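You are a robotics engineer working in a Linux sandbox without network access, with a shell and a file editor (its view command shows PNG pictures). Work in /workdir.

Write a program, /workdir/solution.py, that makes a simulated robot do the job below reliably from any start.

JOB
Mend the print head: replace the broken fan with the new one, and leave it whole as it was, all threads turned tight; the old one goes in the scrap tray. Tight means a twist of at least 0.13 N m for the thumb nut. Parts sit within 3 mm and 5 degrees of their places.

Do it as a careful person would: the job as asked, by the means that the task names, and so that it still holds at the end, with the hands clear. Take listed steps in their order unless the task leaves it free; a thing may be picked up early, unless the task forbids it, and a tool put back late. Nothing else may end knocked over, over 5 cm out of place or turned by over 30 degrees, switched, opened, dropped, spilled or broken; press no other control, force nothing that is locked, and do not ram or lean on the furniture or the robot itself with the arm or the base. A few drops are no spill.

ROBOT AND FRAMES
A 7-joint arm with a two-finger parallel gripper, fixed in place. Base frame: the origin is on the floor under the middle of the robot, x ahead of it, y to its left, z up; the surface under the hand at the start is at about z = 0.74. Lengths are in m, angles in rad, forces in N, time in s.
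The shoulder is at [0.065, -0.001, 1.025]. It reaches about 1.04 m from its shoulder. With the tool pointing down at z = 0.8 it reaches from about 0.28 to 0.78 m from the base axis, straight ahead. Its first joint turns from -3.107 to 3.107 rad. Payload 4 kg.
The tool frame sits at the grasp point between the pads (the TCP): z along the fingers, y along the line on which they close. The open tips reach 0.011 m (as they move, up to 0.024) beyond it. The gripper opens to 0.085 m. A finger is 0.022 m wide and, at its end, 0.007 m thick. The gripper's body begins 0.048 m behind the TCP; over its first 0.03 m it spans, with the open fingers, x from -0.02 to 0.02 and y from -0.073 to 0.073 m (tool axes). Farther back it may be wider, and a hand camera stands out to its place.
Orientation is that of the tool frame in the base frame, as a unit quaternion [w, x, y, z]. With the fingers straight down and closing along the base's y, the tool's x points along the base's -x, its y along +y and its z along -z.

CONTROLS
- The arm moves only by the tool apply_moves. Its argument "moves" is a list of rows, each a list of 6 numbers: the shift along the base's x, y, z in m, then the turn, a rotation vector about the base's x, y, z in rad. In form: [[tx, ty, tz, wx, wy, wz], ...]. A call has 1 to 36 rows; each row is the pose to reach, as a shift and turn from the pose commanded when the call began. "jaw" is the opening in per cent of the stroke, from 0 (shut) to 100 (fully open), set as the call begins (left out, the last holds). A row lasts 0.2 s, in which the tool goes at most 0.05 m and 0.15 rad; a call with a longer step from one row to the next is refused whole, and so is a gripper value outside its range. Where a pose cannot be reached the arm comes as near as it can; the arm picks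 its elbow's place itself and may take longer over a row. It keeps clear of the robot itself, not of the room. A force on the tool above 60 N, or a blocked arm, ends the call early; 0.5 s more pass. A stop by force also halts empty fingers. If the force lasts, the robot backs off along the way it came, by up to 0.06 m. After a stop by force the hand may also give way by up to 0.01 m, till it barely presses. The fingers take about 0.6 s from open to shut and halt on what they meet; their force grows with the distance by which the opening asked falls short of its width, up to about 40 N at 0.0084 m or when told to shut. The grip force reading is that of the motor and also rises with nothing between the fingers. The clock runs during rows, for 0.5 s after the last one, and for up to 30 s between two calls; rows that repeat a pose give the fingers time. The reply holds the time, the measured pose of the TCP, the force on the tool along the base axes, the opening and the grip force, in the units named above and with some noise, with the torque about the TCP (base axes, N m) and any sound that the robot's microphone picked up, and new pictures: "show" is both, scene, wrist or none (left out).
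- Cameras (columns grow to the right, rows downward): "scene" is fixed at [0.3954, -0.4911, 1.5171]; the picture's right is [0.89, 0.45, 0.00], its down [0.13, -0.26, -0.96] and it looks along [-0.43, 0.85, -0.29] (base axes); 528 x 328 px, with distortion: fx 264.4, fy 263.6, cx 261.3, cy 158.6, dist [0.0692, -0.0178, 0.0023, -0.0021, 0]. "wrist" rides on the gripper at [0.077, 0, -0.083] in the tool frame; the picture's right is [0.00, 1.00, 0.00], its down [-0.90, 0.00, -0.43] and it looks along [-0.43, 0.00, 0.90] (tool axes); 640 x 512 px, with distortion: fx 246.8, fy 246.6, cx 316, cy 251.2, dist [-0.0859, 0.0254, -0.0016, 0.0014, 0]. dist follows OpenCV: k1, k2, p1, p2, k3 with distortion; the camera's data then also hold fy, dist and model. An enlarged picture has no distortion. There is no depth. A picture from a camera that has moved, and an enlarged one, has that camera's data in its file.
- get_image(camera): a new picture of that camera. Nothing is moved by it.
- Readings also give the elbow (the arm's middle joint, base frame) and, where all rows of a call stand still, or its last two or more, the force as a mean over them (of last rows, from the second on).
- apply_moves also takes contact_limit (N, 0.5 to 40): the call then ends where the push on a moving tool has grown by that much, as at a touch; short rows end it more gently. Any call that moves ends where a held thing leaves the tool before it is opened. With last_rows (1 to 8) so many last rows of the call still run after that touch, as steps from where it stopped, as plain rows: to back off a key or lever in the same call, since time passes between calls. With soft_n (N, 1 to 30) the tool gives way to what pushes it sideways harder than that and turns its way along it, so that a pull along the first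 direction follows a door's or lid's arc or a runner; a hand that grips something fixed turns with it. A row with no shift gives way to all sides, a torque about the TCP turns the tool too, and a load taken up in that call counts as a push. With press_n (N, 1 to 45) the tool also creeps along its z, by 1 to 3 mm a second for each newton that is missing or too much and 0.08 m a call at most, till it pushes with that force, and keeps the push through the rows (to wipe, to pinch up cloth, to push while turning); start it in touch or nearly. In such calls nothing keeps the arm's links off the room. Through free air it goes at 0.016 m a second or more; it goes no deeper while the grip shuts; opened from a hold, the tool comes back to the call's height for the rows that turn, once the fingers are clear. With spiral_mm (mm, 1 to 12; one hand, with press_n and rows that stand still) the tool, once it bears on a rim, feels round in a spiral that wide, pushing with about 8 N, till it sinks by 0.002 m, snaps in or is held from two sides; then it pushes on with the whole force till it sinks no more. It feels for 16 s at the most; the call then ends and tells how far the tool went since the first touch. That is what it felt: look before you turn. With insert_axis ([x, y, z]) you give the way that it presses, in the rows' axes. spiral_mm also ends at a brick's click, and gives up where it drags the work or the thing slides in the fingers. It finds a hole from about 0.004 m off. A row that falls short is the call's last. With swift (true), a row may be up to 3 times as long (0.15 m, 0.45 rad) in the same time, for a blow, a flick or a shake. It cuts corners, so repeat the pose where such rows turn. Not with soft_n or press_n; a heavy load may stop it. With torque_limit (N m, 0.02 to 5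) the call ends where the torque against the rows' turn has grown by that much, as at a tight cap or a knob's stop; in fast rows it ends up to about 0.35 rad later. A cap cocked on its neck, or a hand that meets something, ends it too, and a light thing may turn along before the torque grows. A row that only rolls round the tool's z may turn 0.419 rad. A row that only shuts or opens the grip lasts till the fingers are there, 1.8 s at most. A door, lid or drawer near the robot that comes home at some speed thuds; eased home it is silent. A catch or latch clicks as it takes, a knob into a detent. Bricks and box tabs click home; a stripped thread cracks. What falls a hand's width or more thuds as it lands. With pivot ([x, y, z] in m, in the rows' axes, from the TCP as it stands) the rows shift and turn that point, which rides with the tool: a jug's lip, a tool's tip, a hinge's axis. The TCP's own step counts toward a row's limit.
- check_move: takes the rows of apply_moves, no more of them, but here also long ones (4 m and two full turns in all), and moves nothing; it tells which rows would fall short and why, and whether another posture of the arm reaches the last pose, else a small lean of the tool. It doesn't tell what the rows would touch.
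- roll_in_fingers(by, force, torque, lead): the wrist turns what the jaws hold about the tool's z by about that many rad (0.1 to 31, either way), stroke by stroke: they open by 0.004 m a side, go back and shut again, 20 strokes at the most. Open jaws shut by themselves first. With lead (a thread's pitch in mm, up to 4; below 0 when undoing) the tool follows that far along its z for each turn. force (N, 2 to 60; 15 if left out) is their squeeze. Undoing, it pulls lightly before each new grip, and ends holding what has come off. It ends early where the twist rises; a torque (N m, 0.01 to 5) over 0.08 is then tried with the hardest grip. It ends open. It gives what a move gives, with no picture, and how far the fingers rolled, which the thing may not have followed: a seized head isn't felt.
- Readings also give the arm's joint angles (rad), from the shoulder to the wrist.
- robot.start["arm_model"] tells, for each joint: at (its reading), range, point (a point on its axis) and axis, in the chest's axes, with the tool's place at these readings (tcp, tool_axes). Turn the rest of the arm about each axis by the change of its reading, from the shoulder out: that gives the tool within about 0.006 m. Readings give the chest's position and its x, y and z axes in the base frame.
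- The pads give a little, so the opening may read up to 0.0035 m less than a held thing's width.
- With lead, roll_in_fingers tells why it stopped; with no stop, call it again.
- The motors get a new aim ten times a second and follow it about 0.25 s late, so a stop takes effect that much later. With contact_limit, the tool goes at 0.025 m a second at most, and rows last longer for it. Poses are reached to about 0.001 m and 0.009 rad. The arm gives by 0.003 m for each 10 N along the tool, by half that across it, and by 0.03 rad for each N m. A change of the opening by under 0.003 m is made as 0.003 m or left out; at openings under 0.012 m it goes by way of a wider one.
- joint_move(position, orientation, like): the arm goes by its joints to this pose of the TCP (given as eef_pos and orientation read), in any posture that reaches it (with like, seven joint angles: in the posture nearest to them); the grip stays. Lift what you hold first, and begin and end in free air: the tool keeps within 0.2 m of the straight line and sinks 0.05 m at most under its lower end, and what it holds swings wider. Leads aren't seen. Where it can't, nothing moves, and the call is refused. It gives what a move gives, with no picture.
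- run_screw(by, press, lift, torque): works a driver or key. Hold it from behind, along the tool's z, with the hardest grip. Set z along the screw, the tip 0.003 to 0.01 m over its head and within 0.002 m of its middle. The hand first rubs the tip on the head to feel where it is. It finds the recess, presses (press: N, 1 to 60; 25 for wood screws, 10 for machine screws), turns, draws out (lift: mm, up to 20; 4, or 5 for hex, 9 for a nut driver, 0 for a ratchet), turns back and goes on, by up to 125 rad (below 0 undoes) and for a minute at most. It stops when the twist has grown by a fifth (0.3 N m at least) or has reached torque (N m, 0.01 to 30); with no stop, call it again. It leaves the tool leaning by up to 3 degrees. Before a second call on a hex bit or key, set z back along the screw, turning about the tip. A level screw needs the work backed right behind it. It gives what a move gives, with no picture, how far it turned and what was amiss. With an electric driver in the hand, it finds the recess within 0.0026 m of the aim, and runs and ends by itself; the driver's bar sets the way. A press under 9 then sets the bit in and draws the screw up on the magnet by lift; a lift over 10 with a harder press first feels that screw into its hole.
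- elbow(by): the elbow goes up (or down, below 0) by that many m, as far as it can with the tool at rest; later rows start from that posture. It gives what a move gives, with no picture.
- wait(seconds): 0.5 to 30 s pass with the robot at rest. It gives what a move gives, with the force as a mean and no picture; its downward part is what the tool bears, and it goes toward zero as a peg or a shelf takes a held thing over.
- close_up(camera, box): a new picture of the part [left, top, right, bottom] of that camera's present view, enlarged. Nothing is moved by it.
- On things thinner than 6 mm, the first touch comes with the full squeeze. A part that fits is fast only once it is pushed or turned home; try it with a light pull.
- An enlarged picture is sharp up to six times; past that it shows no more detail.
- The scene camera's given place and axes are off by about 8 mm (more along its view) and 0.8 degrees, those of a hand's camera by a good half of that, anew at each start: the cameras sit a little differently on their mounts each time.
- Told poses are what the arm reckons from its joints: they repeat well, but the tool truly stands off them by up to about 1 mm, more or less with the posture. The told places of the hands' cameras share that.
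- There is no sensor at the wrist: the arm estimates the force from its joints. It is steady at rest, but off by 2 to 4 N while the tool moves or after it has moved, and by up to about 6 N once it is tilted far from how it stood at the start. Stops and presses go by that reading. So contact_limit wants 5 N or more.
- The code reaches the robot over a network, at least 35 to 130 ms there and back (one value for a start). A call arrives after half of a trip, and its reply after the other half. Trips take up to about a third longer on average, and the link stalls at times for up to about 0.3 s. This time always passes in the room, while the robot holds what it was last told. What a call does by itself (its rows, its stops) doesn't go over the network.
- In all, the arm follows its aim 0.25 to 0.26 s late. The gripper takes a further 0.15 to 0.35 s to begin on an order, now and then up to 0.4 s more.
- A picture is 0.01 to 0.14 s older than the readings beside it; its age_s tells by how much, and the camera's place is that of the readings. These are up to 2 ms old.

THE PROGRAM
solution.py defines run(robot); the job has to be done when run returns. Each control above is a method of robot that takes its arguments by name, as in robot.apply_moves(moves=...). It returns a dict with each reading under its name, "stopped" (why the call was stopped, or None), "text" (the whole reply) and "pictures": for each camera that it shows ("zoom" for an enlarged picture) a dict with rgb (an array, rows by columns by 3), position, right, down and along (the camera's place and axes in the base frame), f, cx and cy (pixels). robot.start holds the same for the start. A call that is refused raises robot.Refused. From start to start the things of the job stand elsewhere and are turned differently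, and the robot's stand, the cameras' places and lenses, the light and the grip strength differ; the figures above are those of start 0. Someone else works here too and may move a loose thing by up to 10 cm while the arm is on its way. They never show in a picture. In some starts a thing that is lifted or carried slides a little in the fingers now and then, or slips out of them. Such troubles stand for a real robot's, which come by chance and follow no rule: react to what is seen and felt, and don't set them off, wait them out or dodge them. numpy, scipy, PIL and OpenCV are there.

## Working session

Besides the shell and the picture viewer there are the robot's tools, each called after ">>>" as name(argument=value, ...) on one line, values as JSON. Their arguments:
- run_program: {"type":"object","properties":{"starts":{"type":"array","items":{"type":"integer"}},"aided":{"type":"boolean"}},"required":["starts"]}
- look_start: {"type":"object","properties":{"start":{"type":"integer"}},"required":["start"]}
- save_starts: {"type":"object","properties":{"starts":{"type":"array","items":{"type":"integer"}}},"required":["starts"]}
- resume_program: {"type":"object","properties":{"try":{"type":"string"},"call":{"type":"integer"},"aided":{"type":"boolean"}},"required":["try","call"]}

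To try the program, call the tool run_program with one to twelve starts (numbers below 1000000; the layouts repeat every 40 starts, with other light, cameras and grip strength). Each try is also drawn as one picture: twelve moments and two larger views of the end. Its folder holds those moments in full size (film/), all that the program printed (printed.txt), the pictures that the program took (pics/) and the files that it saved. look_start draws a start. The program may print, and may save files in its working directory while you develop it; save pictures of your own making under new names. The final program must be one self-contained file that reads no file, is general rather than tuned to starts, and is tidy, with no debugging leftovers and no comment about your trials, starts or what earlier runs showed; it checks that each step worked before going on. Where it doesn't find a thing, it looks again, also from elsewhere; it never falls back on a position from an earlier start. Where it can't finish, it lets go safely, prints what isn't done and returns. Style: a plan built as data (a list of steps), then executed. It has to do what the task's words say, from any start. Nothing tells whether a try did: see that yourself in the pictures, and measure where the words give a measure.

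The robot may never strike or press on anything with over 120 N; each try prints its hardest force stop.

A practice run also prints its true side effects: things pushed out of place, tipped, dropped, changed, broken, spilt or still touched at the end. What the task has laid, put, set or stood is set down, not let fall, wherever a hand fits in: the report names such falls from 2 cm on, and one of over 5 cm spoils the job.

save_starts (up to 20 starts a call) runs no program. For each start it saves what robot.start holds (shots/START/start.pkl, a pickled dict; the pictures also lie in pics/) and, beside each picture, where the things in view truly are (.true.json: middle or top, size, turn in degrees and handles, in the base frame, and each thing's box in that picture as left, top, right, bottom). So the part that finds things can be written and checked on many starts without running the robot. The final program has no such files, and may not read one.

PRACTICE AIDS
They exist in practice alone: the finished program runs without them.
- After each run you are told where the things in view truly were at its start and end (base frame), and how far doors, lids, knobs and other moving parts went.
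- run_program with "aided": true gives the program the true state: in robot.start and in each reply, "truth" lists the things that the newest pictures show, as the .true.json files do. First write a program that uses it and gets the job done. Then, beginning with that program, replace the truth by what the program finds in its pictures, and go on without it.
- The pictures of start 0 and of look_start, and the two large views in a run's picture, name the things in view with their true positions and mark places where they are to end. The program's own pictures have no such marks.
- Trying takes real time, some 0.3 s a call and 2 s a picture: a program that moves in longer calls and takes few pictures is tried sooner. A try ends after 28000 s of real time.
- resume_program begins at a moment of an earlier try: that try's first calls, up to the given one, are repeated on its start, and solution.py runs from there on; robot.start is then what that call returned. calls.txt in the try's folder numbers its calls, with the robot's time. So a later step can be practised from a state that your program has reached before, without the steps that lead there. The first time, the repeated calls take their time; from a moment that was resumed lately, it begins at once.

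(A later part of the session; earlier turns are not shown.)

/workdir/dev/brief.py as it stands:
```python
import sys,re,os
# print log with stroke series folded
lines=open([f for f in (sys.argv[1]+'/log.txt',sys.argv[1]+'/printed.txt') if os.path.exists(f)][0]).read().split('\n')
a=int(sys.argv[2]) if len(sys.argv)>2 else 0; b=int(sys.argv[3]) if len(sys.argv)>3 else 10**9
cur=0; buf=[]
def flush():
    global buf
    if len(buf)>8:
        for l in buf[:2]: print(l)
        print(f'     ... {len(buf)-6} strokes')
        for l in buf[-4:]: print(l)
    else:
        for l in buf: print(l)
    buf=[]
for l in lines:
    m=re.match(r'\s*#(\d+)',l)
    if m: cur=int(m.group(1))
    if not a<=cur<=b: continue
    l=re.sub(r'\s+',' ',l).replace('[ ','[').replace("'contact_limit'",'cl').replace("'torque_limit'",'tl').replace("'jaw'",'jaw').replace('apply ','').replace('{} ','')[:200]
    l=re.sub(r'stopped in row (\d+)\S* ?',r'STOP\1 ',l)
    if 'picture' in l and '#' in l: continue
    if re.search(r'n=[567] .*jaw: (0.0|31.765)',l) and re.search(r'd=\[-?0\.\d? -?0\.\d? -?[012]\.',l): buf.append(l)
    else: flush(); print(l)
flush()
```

View /workdir/pics/a.png

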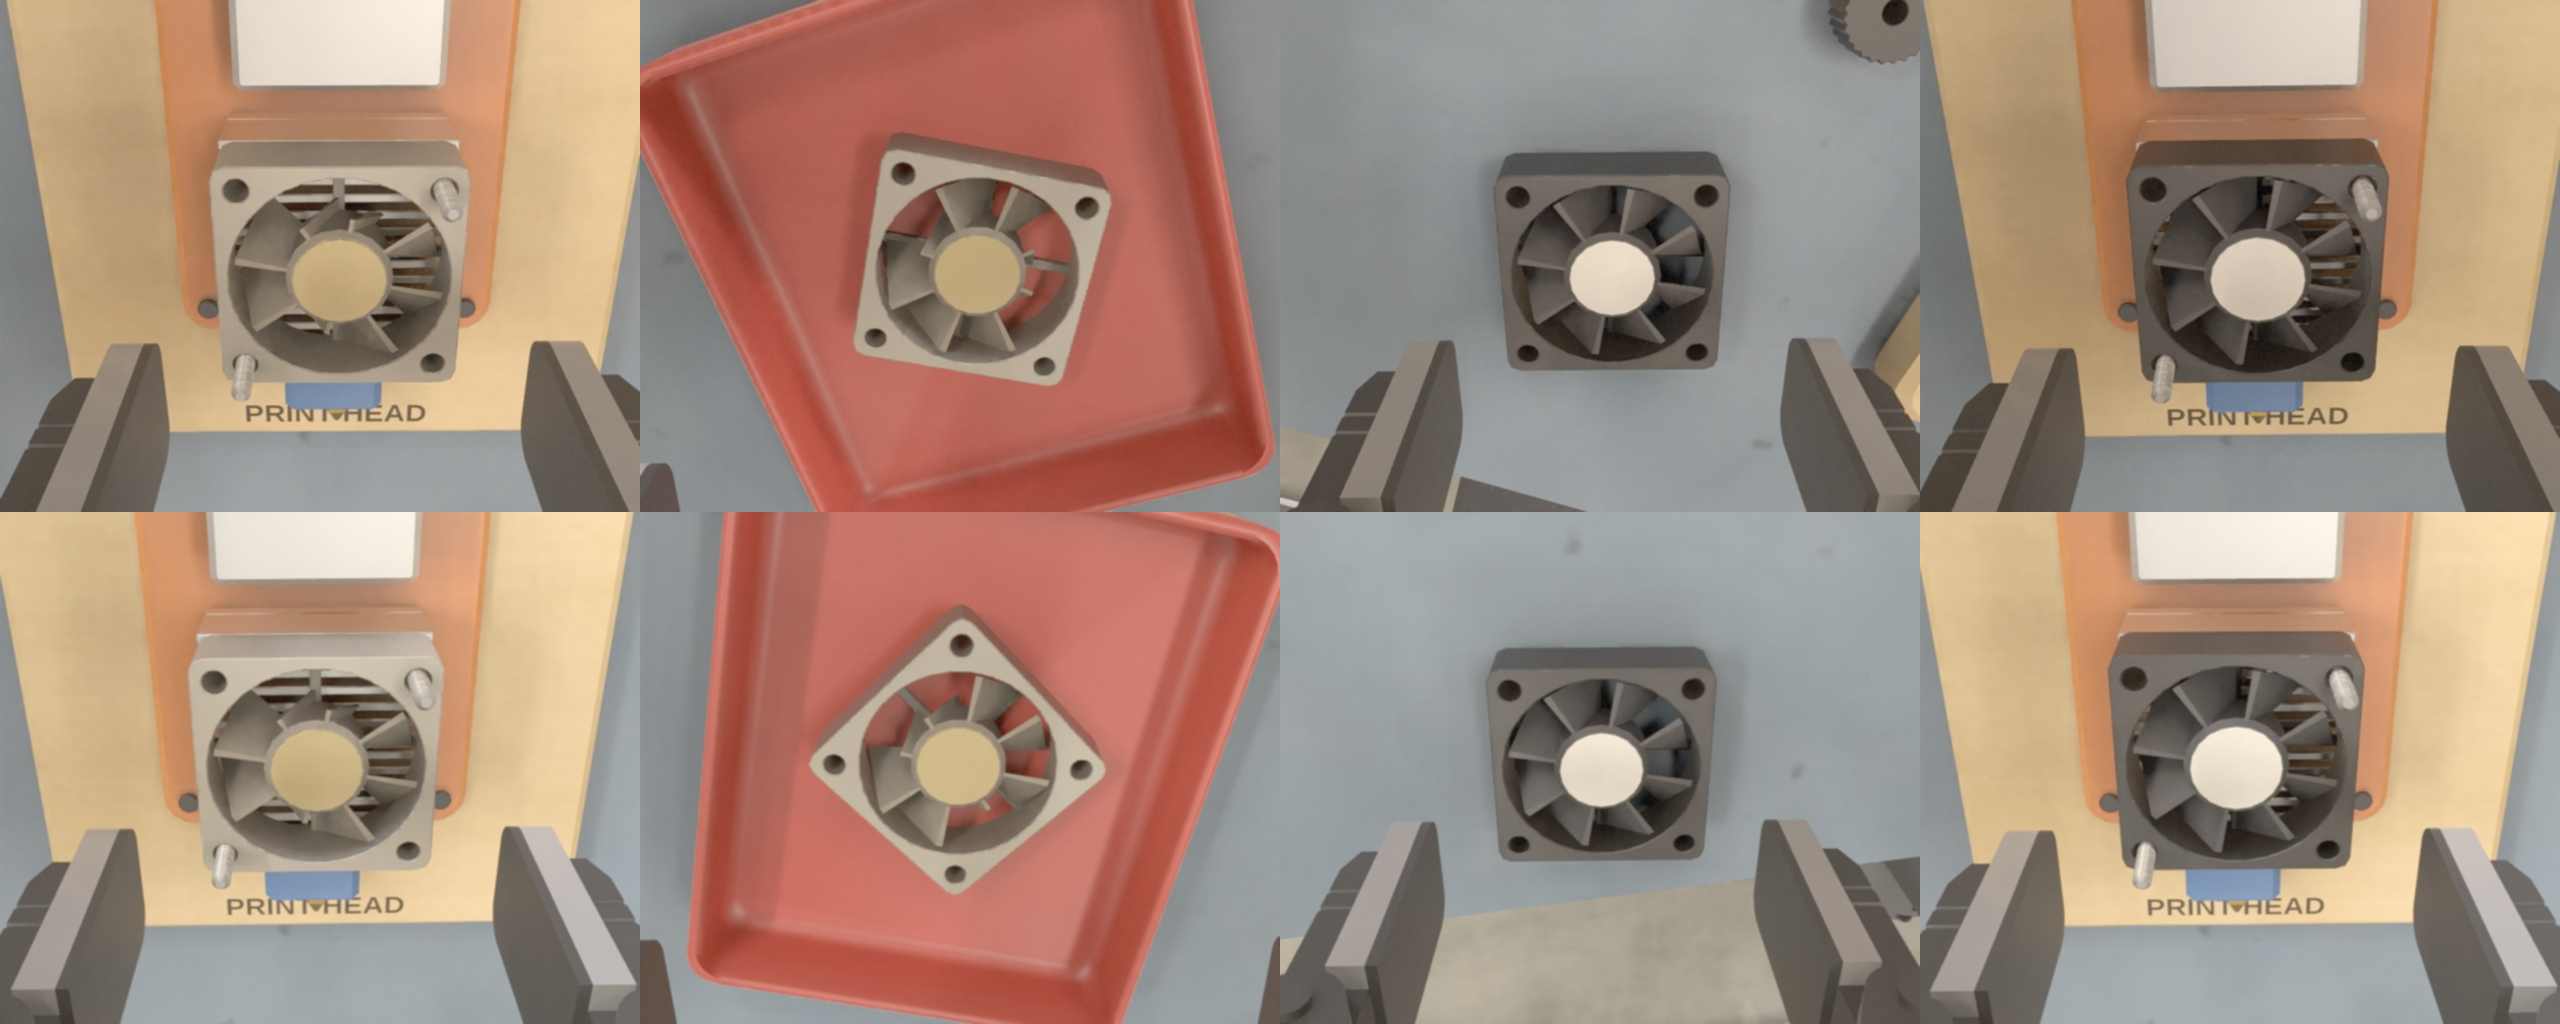

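>>> run_program(starts=[52,53,54,55,56,57,58,59,60,61,62,63])

```text
start 52: the program ran to its end; ended at 985 s after 562 calls; force stops 0; side effects: none; picture: runs/036_start52/film.png
truly, at the start (base frame, m): new fan middle [0.408, 0.388, 0.747], turned -36.0 degrees; fan guard middle [0.622, 0.283, 0.807], turned -45.0 degrees; thumb nut middle [0.594, 0.283, 0.809], turned -45.0 degrees; thumb nut middle [0.651, 0.283, 0.809], turned -45.0 degrees; broken fan middle [0.622, 0.283, 0.791], turned -45.0 degrees; scrap tray top [0.474, 0.507, 0.744], turned -106.0 degrees
truly, at the end (base frame, m): new fan middle [0.622, 0.283, 0.791], turned -45.0 degrees; fan guard middle [0.622, 0.282, 0.807], turned -45.0 degrees; thumb nut middle [0.594, 0.283, 0.809], turned -30.0 degrees; thumb nut middle [0.651, 0.283, 0.809], turned 177.0 degrees; broken fan middle [0.475, 0.507, 0.751], turned 41.0 degrees; scrap tray top [0.474, 0.507, 0.744], turned -106.0 degrees; scrap tray middle [0.474, 0.507, 0.754], turned -106.0 degrees; print head leaflet middle [0.741, 0.61, 0.873], turned -46.0 degrees
[562] The print head is mended.

start 53: the program ran to its end; ended at 909 s after 488 calls; force stops 0; side effects: none; picture: runs/036_start53/film.png
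truly, at the start (base frame, m): new fan middle [0.079, 0.58, 0.747], turned 83.0 degrees; fan guard middle [0.445, 0.318, 0.807], turned -45.0 degrees; thumb nut middle [0.417, 0.318, 0.809], turned -45.0 degrees; thumb nut middle [0.474, 0.318, 0.809], turned -45.0 degrees; broken fan middle [0.445, 0.318, 0.791], turned -45.0 degrees; scrap tray top [0.157, 0.486, 0.744], turned -38.0 degrees; scrap tray middle [0.157, 0.486, 0.754], turned -38.0 degrees
truly, at the end (base frame, m): new fan middle [0.446, 0.319, 0.791], turned 135.0 degrees; fan guard middle [0.446, 0.318, 0.807], turned -45.0 degrees; thumb nut middle [0.417, 0.318, 0.809], turned 62.0 degrees; thumb nut middle [0.474, 0.318, 0.809], turned 50.0 degrees; broken fan middle [0.157, 0.485, 0.751], turned -62.0 degrees; scrap tray top [0.157, 0.486, 0.744], turned -38.0 degrees; scrap tray middle [0.157, 0.486, 0.754], turned -38.0 degrees; print head leaflet middle [0.499, 0.659, 0.873], turned -37.0 degrees
[488] The print head is mended.

start 54: the program ran to its end; ended at 954 s after 526 calls; force stops 0; side effects: none; picture: runs/036_start54/film.png
truly, at the start (base frame, m): new fan middle [0.302, 0.433, 0.747], turned 100.0 degrees; fan guard middle [0.551, 0.283, 0.807], turned -45.0 degrees; thumb nut middle [0.523, 0.283, 0.809], turned -45.0 degrees; thumb nut middle [0.58, 0.283, 0.809], turned -45.0 degrees; broken fan middle [0.551, 0.283, 0.791], turned -45.0 degrees; scrap tray top [0.41, 0.536, 0.744], turned 13.0 degrees; scrap tray middle [0.41, 0.536, 0.754], turned 13.0 degrees
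truly, at the end (base frame, m): new fan middle [0.552, 0.284, 0.791], turned 135.0 degrees; fan guard middle [0.551, 0.283, 0.807], turned -45.0 degrees; thumb nut middle [0.523, 0.283, 0.809], turned -42.0 degrees; thumb nut middle [0.58, 0.283, 0.809], turned 110.0 degrees; broken fan middle [0.412, 0.538, 0.751], turned 41.0 degrees; scrap tray top [0.41, 0.536, 0.744], turned 13.0 degrees; scrap tray middle [0.41, 0.536, 0.754], turned 13.0 degrees; print head leaflet middle [0.605, 0.644, 0.873], turned -48.0 degrees
[526] The print head is mended.

start 55: the program ran to its end; ended at 1025 s after 582 calls; force stops 0; side effects: none; picture: runs/036_start55/film.png
truly, at the start (base frame, m): new fan middle [0.184, 0.709, 0.747], turned -2.0 degrees; fan guard middle [0.516, 0.389, 0.807], turned -45.0 degrees; thumb nut middle [0.488, 0.389, 0.809], turned -45.0 degrees; thumb nut middle [0.544, 0.389, 0.809], turned -45.0 degrees; broken fan middle [0.516, 0.389, 0.791], turned -45.0 degrees; scrap tray top [0.324, 0.613, 0.744], turned 115.0 degrees; scrap tray middle [0.324, 0.613, 0.754], turned 115.0 degrees
truly, at the end (base frame, m): new fan middle [0.517, 0.389, 0.791], turned -45.0 degrees; fan guard middle [0.515, 0.389, 0.807], turned -45.0 degrees; thumb nut middle [0.488, 0.389, 0.809], turned -2.0 degrees; thumb nut middle [0.544, 0.389, 0.809], turned 173.0 degrees; broken fan middle [0.325, 0.613, 0.751], turned -96.0 degrees; scrap tray top [0.324, 0.613, 0.744], turned 115.0 degrees; scrap tray middle [0.324, 0.613, 0.754], turned 115.0 degrees; print head leaflet middle [0.646, 0.697, 0.873], turned -39.0 degrees
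[582] The print head is mended.

start 56: the program ran to its end; ended at 1019 s after 568 calls; force stops 0; side effects: none; picture: runs/036_start56/film.png
truly, at the start (base frame, m): new fan middle [0.161, 0.563, 0.747], turned 87.0 degrees; fan guard middle [0.552, 0.283, 0.807], turned -45.0 degrees; thumb nut middle [0.523, 0.283, 0.809], turned -45.0 degrees; thumb nut middle [0.58, 0.283, 0.809], turned -45.0 degrees; broken fan middle [0.552, 0.283, 0.791], turned -45.0 degrees; scrap tray top [0.361, 0.441, 0.744], turned -124.0 degrees; scrap tray middle [0.361, 0.441, 0.754], turned -124.0 degrees
truly, at the end (base frame, m): new fan middle [0.552, 0.283, 0.791], turned 45.0 degrees; fan guard middle [0.552, 0.283, 0.807], turned -45.0 degrees; thumb nut middle [0.523, 0.283, 0.809], turned -23.0 degrees; thumb nut middle [0.58, 0.283, 0.809], turned -26.0 degrees; broken fan middle [0.361, 0.44, 0.751], turned 24.0 degrees; scrap tray top [0.361, 0.441, 0.744], turned -124.0 degrees; scrap tray middle [0.361, 0.441, 0.754], turned -124.0 degrees; print head leaflet middle [0.632, 0.535, 0.873], turned -30.0 degrees
[568] The print head is mended.

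start 57: the program ran to its end; ended at 101 s after 71 calls; force stops 0; side effects: none; picture: runs/036_start57/film.png
truly, at the start (base frame, m): new fan middle [0.225, 0.541, 0.747], turned -123.0 degrees; fan guard middle [0.551, 0.283, 0.807], turned -45.0 degrees; thumb nut middle [0.523, 0.283, 0.809], turned -45.0 degrees; thumb nut middle [0.58, 0.283, 0.809], turned -45.0 degrees; broken fan middle [0.551, 0.283, 0.791], turned -45.0 degrees; scrap tray top [0.343, 0.395, 0.744], turned -113.0 degrees
truly, at the end (base frame, m): new fan middle [0.225, 0.541, 0.747], turned -123.0 degrees; fan guard middle [0.551, 0.283, 0.807], turned -45.0 degrees; thumb nut middle [0.523, 0.283, 0.809], turned -45.0 degrees; thumb nut middle [0.58, 0.283, 0.809], turned -45.0 degrees; broken fan middle [0.551, 0.283, 0.791], turned -45.0 degrees; scrap tray top [0.343, 0.395, 0.744], turned -113.0 degrees; scrap tray middle [0.343, 0.395, 0.754], turned -113.0 degrees; print head leaflet middle [0.52, 0.666, 0.873], turned -37.0 degrees
[7] find the print head: the arm fell short
[36] find the scrap tray and the new fan: the arm fell short
[39] find the scrap tray and the new fan: the arm fell short
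[42] find the scrap tray and the new fan: the arm fell short
[46] find the scrap tray and the new fan: the arm fell short
[49] find the scrap tray and the new fan: the arm fell short
[52] find the scrap tray and the new fan: the arm fell short
[55] find the scrap tray and the new fan: the arm fell short
[59] find the scrap tray and the new fan: the arm fell short
[63] find the scrap tray and the new fan: the arm fell short
[67] find the scrap tray and the new fan: the arm fell short
[67] Stopped: every attempt failed.
[67] Not done: find the scrap tray and the new fan; take off the front thumb nut; take off the rear thumb nut; take off the fan guard; put the broken fan in the scrap tray; put the new fan on the studs; put the fan guard back; screw on the front thumb nut; screw on the rear thumb nut; tighten the front thumb nut; tighten the rear thumb nut; check that the broken fan is in the tray; check the print head; take the hand away.

start 58: the program ran to its end; ended at 980 s after 531 calls; force stops 0; side effects: none; picture: runs/036_start58/film.png
truly, at the start (base frame, m): new fan middle [0.316, 0.674, 0.747], turned -140.0 degrees; fan guard middle [0.552, 0.283, 0.807], turned -45.0 degrees; thumb nut middle [0.523, 0.283, 0.809], turned -45.0 degrees; thumb nut middle [0.58, 0.283, 0.809], turned -45.0 degrees; broken fan middle [0.552, 0.283, 0.791], turned -45.0 degrees; scrap tray top [0.34, 0.507, 0.744], turned 85.0 degrees
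truly, at the end (base frame, m): new fan middle [0.552, 0.283, 0.791], turned -135.0 degrees; fan guard middle [0.551, 0.283, 0.807], turned -46.0 degrees; thumb nut middle [0.523, 0.283, 0.809], turned 101.0 degrees; thumb nut middle [0.58, 0.283, 0.809], turned -98.0 degrees; broken fan middle [0.339, 0.507, 0.751], turned -62.0 degrees; scrap tray top [0.34, 0.507, 0.744], turned 85.0 degrees; scrap tray middle [0.34, 0.507, 0.754], turned 85.0 degrees
[531] The print head is mended.

start 59: the program ran to its end; ended at 980 s after 580 calls; force stops 0; side effects: none; picture: runs/036_start59/film.png
truly, at the start (base frame, m): new fan middle [0.282, 0.665, 0.747], turned -39.0 degrees; fan guard middle [0.516, 0.389, 0.807], turned -45.0 degrees; thumb nut middle [0.488, 0.389, 0.809], turned -45.0 degrees; thumb nut middle [0.544, 0.389, 0.809], turned -45.0 degrees; broken fan middle [0.516, 0.389, 0.791], turned -45.0 degrees; scrap tray top [0.357, 0.562, 0.744], turned -133.0 degrees; scrap tray middle [0.357, 0.562, 0.754], turned -133.0 degrees
truly, at the end (base frame, m): new fan middle [0.516, 0.389, 0.791], turned 45.0 degrees; fan guard middle [0.516, 0.389, 0.807], turned -45.0 degrees; thumb nut middle [0.488, 0.389, 0.809], turned -73.0 degrees; thumb nut middle [0.544, 0.389, 0.809], turned -101.0 degrees; broken fan middle [0.357, 0.563, 0.751], turned -97.0 degrees; scrap tray top [0.357, 0.562, 0.744], turned -133.0 degrees; scrap tray middle [0.357, 0.562, 0.754], turned -133.0 degrees
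[580] The print head is mended.

start 60: the program ran to its end; ended at 1022 s after 541 calls; force stops 0; side effects: none; picture: runs/036_start60/film.png
truly, at the start (base frame, m): new fan middle [0.297, 0.678, 0.747], turned -43.0 degrees; fan guard middle [0.622, 0.354, 0.807], turned -45.0 degrees; thumb nut middle [0.594, 0.354, 0.809], turned -45.0 degrees; thumb nut middle [0.651, 0.354, 0.809], turned -45.0 degrees; broken fan middle [0.622, 0.354, 0.791], turned -45.0 degrees; scrap tray top [0.432, 0.545, 0.744], turned -108.0 degrees; scrap tray middle [0.432, 0.545, 0.754], turned -108.0 degrees
truly, at the end (base frame, m): new fan middle [0.622, 0.353, 0.791], turned -45.0 degrees; fan guard middle [0.622, 0.353, 0.807], turned -45.0 degrees; thumb nut middle [0.594, 0.354, 0.809], turned 176.0 degrees; thumb nut middle [0.651, 0.354, 0.809], turned 42.0 degrees; broken fan middle [0.432, 0.547, 0.751], turned -80.0 degrees; scrap tray top [0.432, 0.545, 0.744], turned -108.0 degrees; scrap tray middle [0.432, 0.545, 0.754], turned -108.0 degrees
[541] The print head is mended.

start 61: the program ran to its end; ended at 18 s after 20 calls; force stops 0; side effects: none; picture: runs/036_start61/film.png
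truly, at the start (base frame, m): new fan middle [0.359, 0.76, 0.747], turned -72.0 degrees; fan guard middle [0.551, 0.424, 0.807], turned -45.0 degrees; thumb nut middle [0.523, 0.424, 0.809], turned -45.0 degrees; thumb nut middle [0.58, 0.424, 0.809], turned -45.0 degrees; broken fan middle [0.551, 0.424, 0.791], turned -45.0 degrees; scrap tray top [0.401, 0.562, 0.744], turned 76.0 degrees
truly, at the end (base frame, m): new fan middle [0.359, 0.76, 0.747], turned -72.0 degrees; fan guard middle [0.551, 0.424, 0.807], turned -45.0 degrees; thumb nut middle [0.523, 0.424, 0.809], turned -45.0 degrees; thumb nut middle [0.58, 0.424, 0.809], turned -45.0 degrees; broken fan middle [0.551, 0.424, 0.791], turned -45.0 degrees; scrap tray top [0.401, 0.562, 0.744], turned 76.0 degrees
[1] find the print head: stopped in row 2: the arm was blocked (arm near the robot's body); the commanded pose is now the measured one
[3] find the print head: stopped in row 1: the arm was blocked (arm near the robot's body); the commanded pose is now the measured one
[5] find the print head: stopped in row 1: the arm was blocked (arm near the robot's body); the commanded pose is now the measured one
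[7] find the print head: stopped in row 1: the arm was blocked (arm near the robot's body); the commanded pose is now the measured one
[9] find the print head: stopped in row 1: the arm was blocked (arm near the robot's body); the commanded pose is now the measured one
[11] find the print head: stopped in row 1: the arm was blocked (arm near the robot's body); the commanded pose is now the measured one
[13] find the print head: stopped in row 1: the arm was blocked (arm near the robot's body); the commanded pose is now the measured one
[15] find the print head: stopped in row 1: the arm was blocked (arm near the robot's body); the commanded pose is now the measured one
[17] find the print head: stopped in row 1: the arm was blocked (arm near the robot's body); the commanded pose is now the measured one
[19] find the print head: stopped in row 1: the arm was blocked (arm near the robot's body); the commanded pose is now the measured one
[19] Stopped: every attempt failed.
[19] Not done: find the print head; measure the print head; find the scrap tray and the new fan; take off the front thumb nut; take off the rear thumb nut; take off the fan guard; put the broken fan in the scrap tray; put the new fan on the studs; put the fan guard back; screw on the front thumb nut; screw on the rear thumb nut; tighten the front thumb nut; tighten the rear thumb nut; check that the broken fan is in the tray; check the print head; take the hand away.

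start 62: the program ran to its end; ended at 992 s after 518 calls; force stops 0; side effects: none; picture: runs/036_start62/film.png
truly, at the start (base frame, m): new fan middle [0.495, 0.461, 0.747], turned 83.0 degrees; fan guard middle [0.657, 0.318, 0.807], turned -45.0 degrees; thumb nut middle [0.629, 0.318, 0.809], turned -45.0 degrees; thumb nut middle [0.686, 0.318, 0.809], turned -45.0 degrees; broken fan middle [0.657, 0.318, 0.791], turned -45.0 degrees; scrap tray top [0.316, 0.592, 0.744], turned -10.0 degrees; scrap tray middle [0.316, 0.592, 0.754], turned -10.0 degrees
truly, at the end (base frame, m): new fan middle [0.658, 0.318, 0.791], turned 45.0 degrees; fan guard middle [0.657, 0.318, 0.807], turned -46.0 degrees; thumb nut middle [0.629, 0.318, 0.809], turned -48.0 degrees; thumb nut middle [0.686, 0.318, 0.809], turned -42.0 degrees; broken fan middle [0.316, 0.592, 0.751], turned -45.0 degrees; scrap tray top [0.316, 0.592, 0.744], turned -10.0 degrees; print head leaflet middle [0.655, 0.701, 0.873], turned -28.0 degrees
[518] The print head is mended.

start 63: the program ran to its end; ended at 1041 s after 596 calls; force stops 0; side effects: none; picture: runs/036_start63/film.png
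truly, at the start (base frame, m): new fan middle [0.218, 0.639, 0.747], turned 19.0 degrees; fan guard middle [0.481, 0.354, 0.807], turned -45.0 degrees; thumb nut middle [0.453, 0.354, 0.809], turned -45.0 degrees; thumb nut middle [0.509, 0.354, 0.809], turned -45.0 degrees; broken fan middle [0.481, 0.354, 0.791], turned -45.0 degrees; scrap tray top [0.402, 0.575, 0.744], turned -161.0 degrees; scrap tray middle [0.402, 0.575, 0.754], turned -161.0 degrees
truly, at the end (base frame, m): new fan middle [0.481, 0.353, 0.791], turned 45.0 degrees; fan guard middle [0.481, 0.353, 0.807], turned -46.0 degrees; thumb nut middle [0.453, 0.354, 0.809], turned 149.0 degrees; thumb nut middle [0.509, 0.354, 0.809], turned 179.0 degrees; broken fan middle [0.403, 0.575, 0.751], turned -10.0 degrees; scrap tray top [0.402, 0.575, 0.744], turned -161.0 degrees; scrap tray middle [0.402, 0.575, 0.754], turned -161.0 degrees
[596] The print head is mended.
```

```bash
cd /workdir && head -c 5000 runs/036_start61/log.txt | cut -c1-330; echo ......; head -12 runs/036_start61/calls.txt | cut -c1-400; echo; python3 dev/brief.py runs/036_start57 0 46 | grep -v "fit v\|mount" | cut -c1-220
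```

```text
== find the print head (t=0, call 0)
  #1 1s apply n=27 d=[301.3  28.8   1.7] {'jaw': 100.0} -> [  24.8  375.8 1078.2] w=85.2 F=[-0.6, -1.1, -3.0] Tz=-0.09 j3=-0.0 j5=0.0 j6=1.4 j7=1.5 stopped in row 2: the arm was blocked (arm near the robot's  
>> find the print head: stopped in row 2: the arm was blocked (arm near the robot's body); the commanded pose is now the measured one
  #2 2s apply n=7 d=[ 0.  0. 20.] {'contact_limit': 15} -> [  24.7  375.8 1078.6] w=85.2 F=[-0.4, -1.2, -2.7] Tz=-0.05 j3=-0.0 j5=0.0 j6=1.4 j7=1.5 stopped in row 2: the arm was blocked (arm near the robot's  
  #3 3s apply n=27 d=[300.2  28.6   1.4] {'jaw': 100.0} -> [  24.7  375.8 1078.7] w=85.2 F=[0.6, -1.2, -3.5] Tz=0.03 j3=-0.0 j5=0.0 j6=1.4 j7=1.5 stopped in row 1: the arm was blocked (arm near the robot's  
>> find the print head: stopped in row 1: the arm was blocked (arm near the robot's body); the commanded pose is now the measured one
  #4 3s apply n=7 d=[ 0.  0. 20.] {'contact_limit': 15} -> [  24.7  375.8 1078.7] w=85.2 F=[0.0, -0.8, -3.3] Tz=-0.04 j3=-0.0 j5=0.0 j6=1.4 j7=1.5 stopped in row 1: the arm was blocked (arm near the robot's  
  #5 4s apply n=27 d=[300.2  28.6   1.3] {'jaw': 100.0} -> [  24.7  375.8 1078.7] w=85.2 F=[-0.8, -2.2, -3.2] Tz=-0.11 j3=-0.0 j5=0.0 j6=1.4 j7=1.5 stopped in row 1: the arm was blocked (arm near the robot's  
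>> find the print head: stopped in row 1: the arm was blocked (arm near the robot's body); the commanded pose is now the measured one
  #6 5s apply n=7 d=[ 0.  0. 20.] {'contact_limit': 15} -> [  24.7  375.9 1078.7] w=85.2 F=[-0.5, -2.4, -3.3] Tz=-0.18 j3=-0.0 j5=0.0 j6=1.4 j7=1.5 stopped in row 1: the arm was blocked (arm near the robot's  
  #7 6s apply n=27 d=[300.2  28.5   1.3] {'jaw': 100.0} -> [  24.7  375.9 1078.7] w=85.2 F=[-0.3, -2.1, -2.1] Tz=-0.05 j3=-0.0 j5=0.0 j6=1.4 j7=1.5 stopped in row 1: the arm was blocked (arm near the robot's  
>> find the print head: stopped in row 1: the arm was blocked (arm near the robot's body); the commanded pose is now the measured one
  #8 7s apply n=7 d=[ 0.  0. 20.] {'contact_limit': 15} -> [  24.7  375.9 1078.7] w=85.2 F=[-0.2, -1.9, -2.6] Tz=-0.04 j3=-0.0 j5=0.0 j6=1.4 j7=1.5 stopped in row 1: the arm was blocked (arm near the robot's  
  #9 7s apply n=27 d=[300.2  28.5   1.3] {'jaw': 100.0} -> [  24.6  375.9 1078.7] w=85.2 F=[-0.8, -4.0, -3.1] Tz=-0.05 j3=-0.0 j5=0.0 j6=1.4 j7=1.5 stopped in row 1: the arm was blocked (arm near the robot's  
>> find the print head: stopped in row 1: the arm was blocked (arm near the robot's body); the commanded pose is now the measured one
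  #10 8s apply n=7 d=[ 0.  0. 20.] {'contact_limit': 15} -> [  24.6  375.9 1078.7] w=85.2 F=[-0.9, -4.1, -2.8] Tz=-0.01 j3=-0.0 j5=0.0 j6=1.4 j7=1.5 stopped in row 1: the arm was blocked (arm near the robot's  
  #11 9s apply n=27 d=[300.3  28.5   1.3] {'jaw': 100.0} -> [  24.6  375.9 1078.7] w=85.2 F=[0.7, -3.0, -2.6] Tz=-0.07 j3=-0.0 j5=0.0 j6=1.4 j7=1.5 stopped in row 1: the arm was blocked (arm near the robot's  
>> find the print head: stopped in row 1: the arm was blocked (arm near the robot's body); the commanded pose is now the measured one
  #12 10s apply n=7 d=[ 0.  0. 20.] {'contact_limit': 15} -> [  24.6  376.  1078.7] w=85.2 F=[1.3, -3.3, -2.0] Tz=-0.09 j3=-0.0 j5=0.0 j6=1.4 j7=1.5 stopped in row 1: the arm was blocked (arm near the robot's  
  #13 11s apply n=27 d=[300.3  28.4   1.3] {'jaw': 100.0} -> [  24.6  375.9 1078.7] w=85.2 F=[1.1, -1.9, -3.3] Tz=-0.02 j3=-0.0 j5=0.0 j6=1.4 j7=1.5 stopped in row 1: the arm was blocked (arm near the robot's  
>> find the print head: stopped in row 1: the arm was blocked (arm near the robot's body); the commanded pose is now the measured one
  #14 11s apply n=7 d=[ 0.  0. 20.] {'contact_limit': 15} -> [  24.6  376.  1078.7] w=85.2 F=[1.5, -1.9, -3.0] Tz=-0.02 j3=-0.0 j5=0.0 j6=1.4 j7=1.5 stopped in row 1: the arm was blocked (arm near the robot's  
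  #15 12s apply n=27 d=[300.3  28.4   1.3] {'jaw': 100.0} -> [  24.5  376.  1078.7] w=85.2 F=[0.4, -2.4, -2.2] Tz=0.0 j3=-0.0 j5=0.0 j6=1.4 j7=1.5 stopped in row 1: the arm was blocked (arm near the robot's  
>> find the print head: stopped in row 1: the arm was blocked (arm near the robot's body); the commanded pose is now the measured one
  #16 14s apply n=7 d=[ 0.  0. 20.] {'contact_limit': 15} -> [  24.2  375.4 1095.9] w=85.2 F=[2.2, -1.8, -1.3] Tz=-0.01 j3=0.2 j5=-0.0 j6=1.5 j7=1.5 stopped in row 7: the arm was blocked (arm near the robot's  
  #17 15s apply n=27 d=[300.7  29.  -15.9] {'jaw': 100.0} -> [  24.2  375.4 1095.6] w=85.2 F=[0.8, -2.6, -1.2] Tz=-0.16 j3=0.2 j5=-0.0 j6=1.5 j7=1.5 stopped in row 1: the arm was blocked (arm near the robot's  
>> find the print head: stopped in row 1: the arm was blocked (arm near the robot's body); the commanded pose is now the measured one
  #18 16s apply n=7 d=[ 0.  0. 20.] {'contact_limit': 15} -> [  24.2  375.3 1096.3] w=85.2 F=[0.1, -2.0, -1.0] Tz=-0.13 j3=0.2 j5=-0.0 j6=1.5 j7=1.5 stopped in row 2: the arm was blocke
......
1 0.9 s apply_moves
2 1.8 s apply_moves
3 2.6 s apply_moves
4 3.4 s apply_moves
5 4.2 s apply_moves
6 5.0 s apply_moves
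7 5.8 s apply_moves
8 6.6 s apply_moves
9 7.4 s apply_moves
10 8.2 s apply_moves
11 9.0 s apply_moves
12 9.8 s apply_moves

== find the print head (t=0, call 0)
 #1 2s elbow n=1 d=[0. 0. 0.] {'by': 0.4} -> [456.3 -58. 1075.5] w=85.3 F=[-0.3, -1.4, 0.5] Tz=0.07 j3=1.9 j5=0.4 j6=1.5 j7=3.0 
 #2 5s n=14 d=[47.6 32.7 2.4] {jaw: 100.0} -> [504. -25.2 1077.7] w=85.3 F=[0.9, 0.4, -0.2] Tz=0.02 j3=2.4 j5=0.3 j6=1.5 j7=1.3 
 #3 9s n=13 d=[40.8 28. 2.1] {jaw: 100.0} -> [544.9 2.2 1079.9] w=85.3 F=[0.8, -1.0, 0.6] Tz=0.01 j3=2.4 j5=0.3 j6=1.5 j7=-0.2 
 #6 14s elbow n=1 d=[0. 0. 0.] {'by': 0.4} -> [194. -207.1 346.3] w=85.3 F=[1.4, -0.6, 0.7] Tz=-0.02 j3=2.6 j5=0.2 j6=1.5 j7=-0.1 
 #7 18s n=12 d=[-25.9 261.2 -8.4] {jaw: 100.0} -> [-3. -45.9 340.5] w=85.3 F=[0.8, -0.6, -0.2] Tz=0.04 j3=1.6 j5=1.0 j6=1.9 j7=-0.6 
>> find the print head: the arm fell short
 #8 19s n=7 d=[-0. -0. 20.] {cl: 15} -> [-0.4 -46.4 349.9] w=85.3 F=[0.4, -0.7, -0.7] Tz=-0.04 j3=1.7 j5=0.8 j6=1.8 j7=-0.5 
 #9 20s n=1 d=[0. 0. -10.6] {cl: 15} -> [-0.9 -46.6 339.2] w=85.3 F=[0.1, 0.5, -0.3] Tz=0.05 j3=1.7 j5=0.8 j6=1.8 j7=-0.5 
 #10 21s elbow n=1 d=[0. 0. 0.] {'by': 0.4} -> [-1.1 -46.8 339.6] w=85.3 F=[-0.3, -0.4, -0.5] Tz=0.06 j3=1.8 j5=0.8 j6=1.7 j7=-0.5 
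 #11 22s n=3 d=[-34.9 -20.6 8.2] {jaw: 100.0} -> [-10.5 -86.7 347.3] w=85.3 F=[1.5, -1.3, 0.9] Tz=0.03 j3=1.7 j5=0.7 j6=1.7 j7=-0.6 
 #14 30s elbow n=1 d=[0. 0. 0.] {'by': 0.4} -> [-8.3 -85.6 344.4] w=85.3 F=[2.2, -0.7, -0.2] Tz=-0.01 j3=2.0 j5=0.5 j6=1.6 j7=-0.4 
 #15 31s n=3 d=[32.2 31.4 -4.8] {jaw: 100.0} -> [-7.3 -48.1 340.8] w=85.3 F=[0.4, -0.6, 0.5] Tz=-0.09 j3=1.6 j5=0.9 j6=1.8 j7=-0.6 
== measure the print head (t=31, call 16)
 #17 32s elbow n=1 d=[0. 0. 0.] {'by': 0.4} -> [-7.5 -48.4 341. ] w=85.3 F=[0.7, -0.7, 0.5] Tz=-0.09 j3=1.6 j5=0.9 j6=1.8 j7=-0.6 
 #18 34s n=5 d=[18.8 4.6 -161.2] {jaw: 100.0} -> [1.1 -31. 179.3] w=85.3 F=[0.9, -1.0, -0.4] Tz=-0.02 j3=1.7 j5=1.1 j6=1.5 j7=-0.4 
 #20 36s elbow n=1 d=[0. 0. 0.] {'by': 0.4} -> [2.9 -31.6 175.6] w=85.3 F=[1.0, -1.0, -1.0] Tz=0.0 j3=1.9 j5=0.9 j6=1.4 j7=-0.3 
 #21 39s n=13 d=[39.9 1.7 -45.6] {jaw: 100.0} -> [29.9 -2. 130. ] w=85.3 F=[0.6, 0.2, 0.1] Tz=0.04 j3=1.8 j5=1.1 j6=1.5 j7=1.1 
 #23 40s elbow n=1 d=[0. 0. 0.] {'by': 0.4} -> [26.6 1.1 130.1] w=85.3 F=[0.4, 0.3, -0.8] Tz=-0.01 j3=1.9 j5=1.1 j6=1.4 j7=1.2 
 #24 42s n=7 d=[-18.9 -31.9 -10.1] {jaw: 100.0} -> [35.9 -34.7 120.3] w=85.3 F=[0.4, -1.0, 0.3] Tz=-0.04 j3=2.0 j5=1.0 j6=1.3 j7=0.5 
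 #26 44s elbow n=1 d=[0. 0. 0.] {'by': 0.4} -> [35.9 -35.2 119.7] w=85.3 F=[1.3, -1.6, -1.0] Tz=-0.04 j3=2.2 j5=0.8 j6=1.2 j7=0.6 
 #27 46s n=9 d=[-41.1 9.7 -1.4] {jaw: 100.0} -> [0.7 -56.9 118.2] w=85.3 F=[1.8, -1.2, -0.5] Tz=0.15 j3=2.4 j5=0.7 j6=0.5 j7=-0.2 
 #29 48s elbow n=1 d=[0. 0. 0.] {'by': 0.4} -> [-0.2 -57.5 118.9] w=85.3 F=[-0.2, -1.3, 0.9] Tz=0.06 j3=2.5 j5=0.6 j6=0.5 j7=-0.1 
 #30 50s n=9 d=[-9.2 41.2 1. ] {jaw: 100.0} -> [-35.2 -34.6 119.7] w=85.3 F=[0.3, -0.2, -1.3] Tz=0.05 j3=1.8 j5=1.1 j6=1.4 j7=-1.3 
 #32 52s elbow n=1 d=[0. 0. 0.] {'by': 0.4} -> [-35.1 -34.9 119.7] w=85.3 F=[0.3, -0.3, -1.3] Tz=0.06 j3=1.8 j5=1.1 j6=1.4 j7=-1.3 
 #33 54s n=10 d=[40.8 7.2 25.4] {jaw: 100.0} -> [-11.2 -0.7 145.2] w=85.3 F=[1.3, -0.5, -1.6] Tz=0.06 j3=1.9 j5=0.8 j6=1.4 j7=-1.7 
== find the scrap tray and the new fan (t=54, call 34)
 #35 56s elbow n=1 d=[0. 0. 0.] {'by': 0.4} -> [-11.3 -0.8 145.2] w=85.3 F=[1.5, -1.9, 0.9] Tz=-0.13 j3=1.9 j5=0.8 j6=1.4 j7=-1.7 
 #36 57s n=13 d=[-34.3 21.3 150.4] {jaw: 100.0} -> [-23.1 -4.2 195.7] w=85.3 F=[-0.4, -0.8, -0.1] Tz=0.1 j3=1.7 j5=1.0 j6=1.6 j7=-1.4 
>> find the scrap tray and the new fan: the arm fell short
 #37 59s n=6 d=[1.9 -1.9 19.8] {cl: 15} -> [-19.1 -3.7 215.5] w=85.3 F=[1.7, -1.3, -0.3] Tz=0.18 j3=1.6 j5=1.0 j6=1.7 j7=-1.4 
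 #38 60s elbow n=1 d=[0. 0. 0.] {'by': 0.4} -> [-18.8 -3.8 215.5] w=85.3 F=[0.3, -0.7, 0.0] Tz=0.17 j3=1.7 j5=1.0 j6=1.6 j7=-1.4 
 #39 61s n=9 d=[-26.9 18.1 80.1] {jaw: 100.0} -> [-21.8 -5.8 220.4] w=85.3 F=[2.0, -0.9, -0.5] Tz=0.25 j3=1.6 j5=1.0 j6=1.7 j7=-1.4 
>> find the scrap tray and the new fan: the arm fell short
 #40 63s n=6 d=[1.7 -1.9 19.8] {cl: 15} -> [-18.2 -6.9 240. ] w=85.3 F=[0.9, -1.0, 0.2] Tz=0.02 j3=1.6 j5=1.0 j6=1.7 j7=-1.4 
 #41 64s elbow n=1 d=[0. 0. 0.] {'by': 0.4} -> [-18.2 -6.8 240.1] w=85.3 F=[0.3, -0.5, 0.7] Tz=-0.04 j3=1.6 j5=0.9 j6=1.7 j7=-1.3 
 #42 65s n=9 d=[-25.2 20.7 55.5] {jaw: 100.0} -> [-18.2 -6.9 240. ] w=85.3 F=[0.3, -0.5, 0.8] Tz=-0.03 j3=1.6 j5=0.9 j6=1.7 j7=-1.3 
>> find the scrap tray and the new fan: the arm fell short
 #43 67s n=6 d=[1.7 -1.9 19.8] {cl: 15} -> [-15.4 -6.9 252.2] w=85.3 F=[-1.1, -1.1, -0.2] Tz=-0.02 j3=1.6 j5=1.0 j6=1.7 j7=-1.4 
 #44 68s n=1 d=[-0.6 0.7 -7.5] {cl: 15} -> [-15.5 -7.1 244.4] w=85.3 F=[2.0, 0.6, 0.4] Tz=0.16 j3=1.6 j5=1.0 j6=1.7 j7=-1.4 
 #45 69s elbow n=1 d=[0. 0. 0.] {'by': 0.4} -> [-15.5 -6.9 245.2] w=85.3 F=[-1.0, 0.5, -0.8] Tz=0.08 j3=1.7 j5=0.9 j6=1.6 j7=-1.3 
 #46 70s n=9 d=[-27. 22.7 50.4] {jaw: 100.0} -> [-17.1 -6.9 248.5] w=85.3 F=[0.0, -0.5, -0.6] Tz=-0.02 j3=1.6 j5=1.0 j6=1.7 j7=-1.3 
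>> find the scrap tray and the new fan: the arm fell short
```

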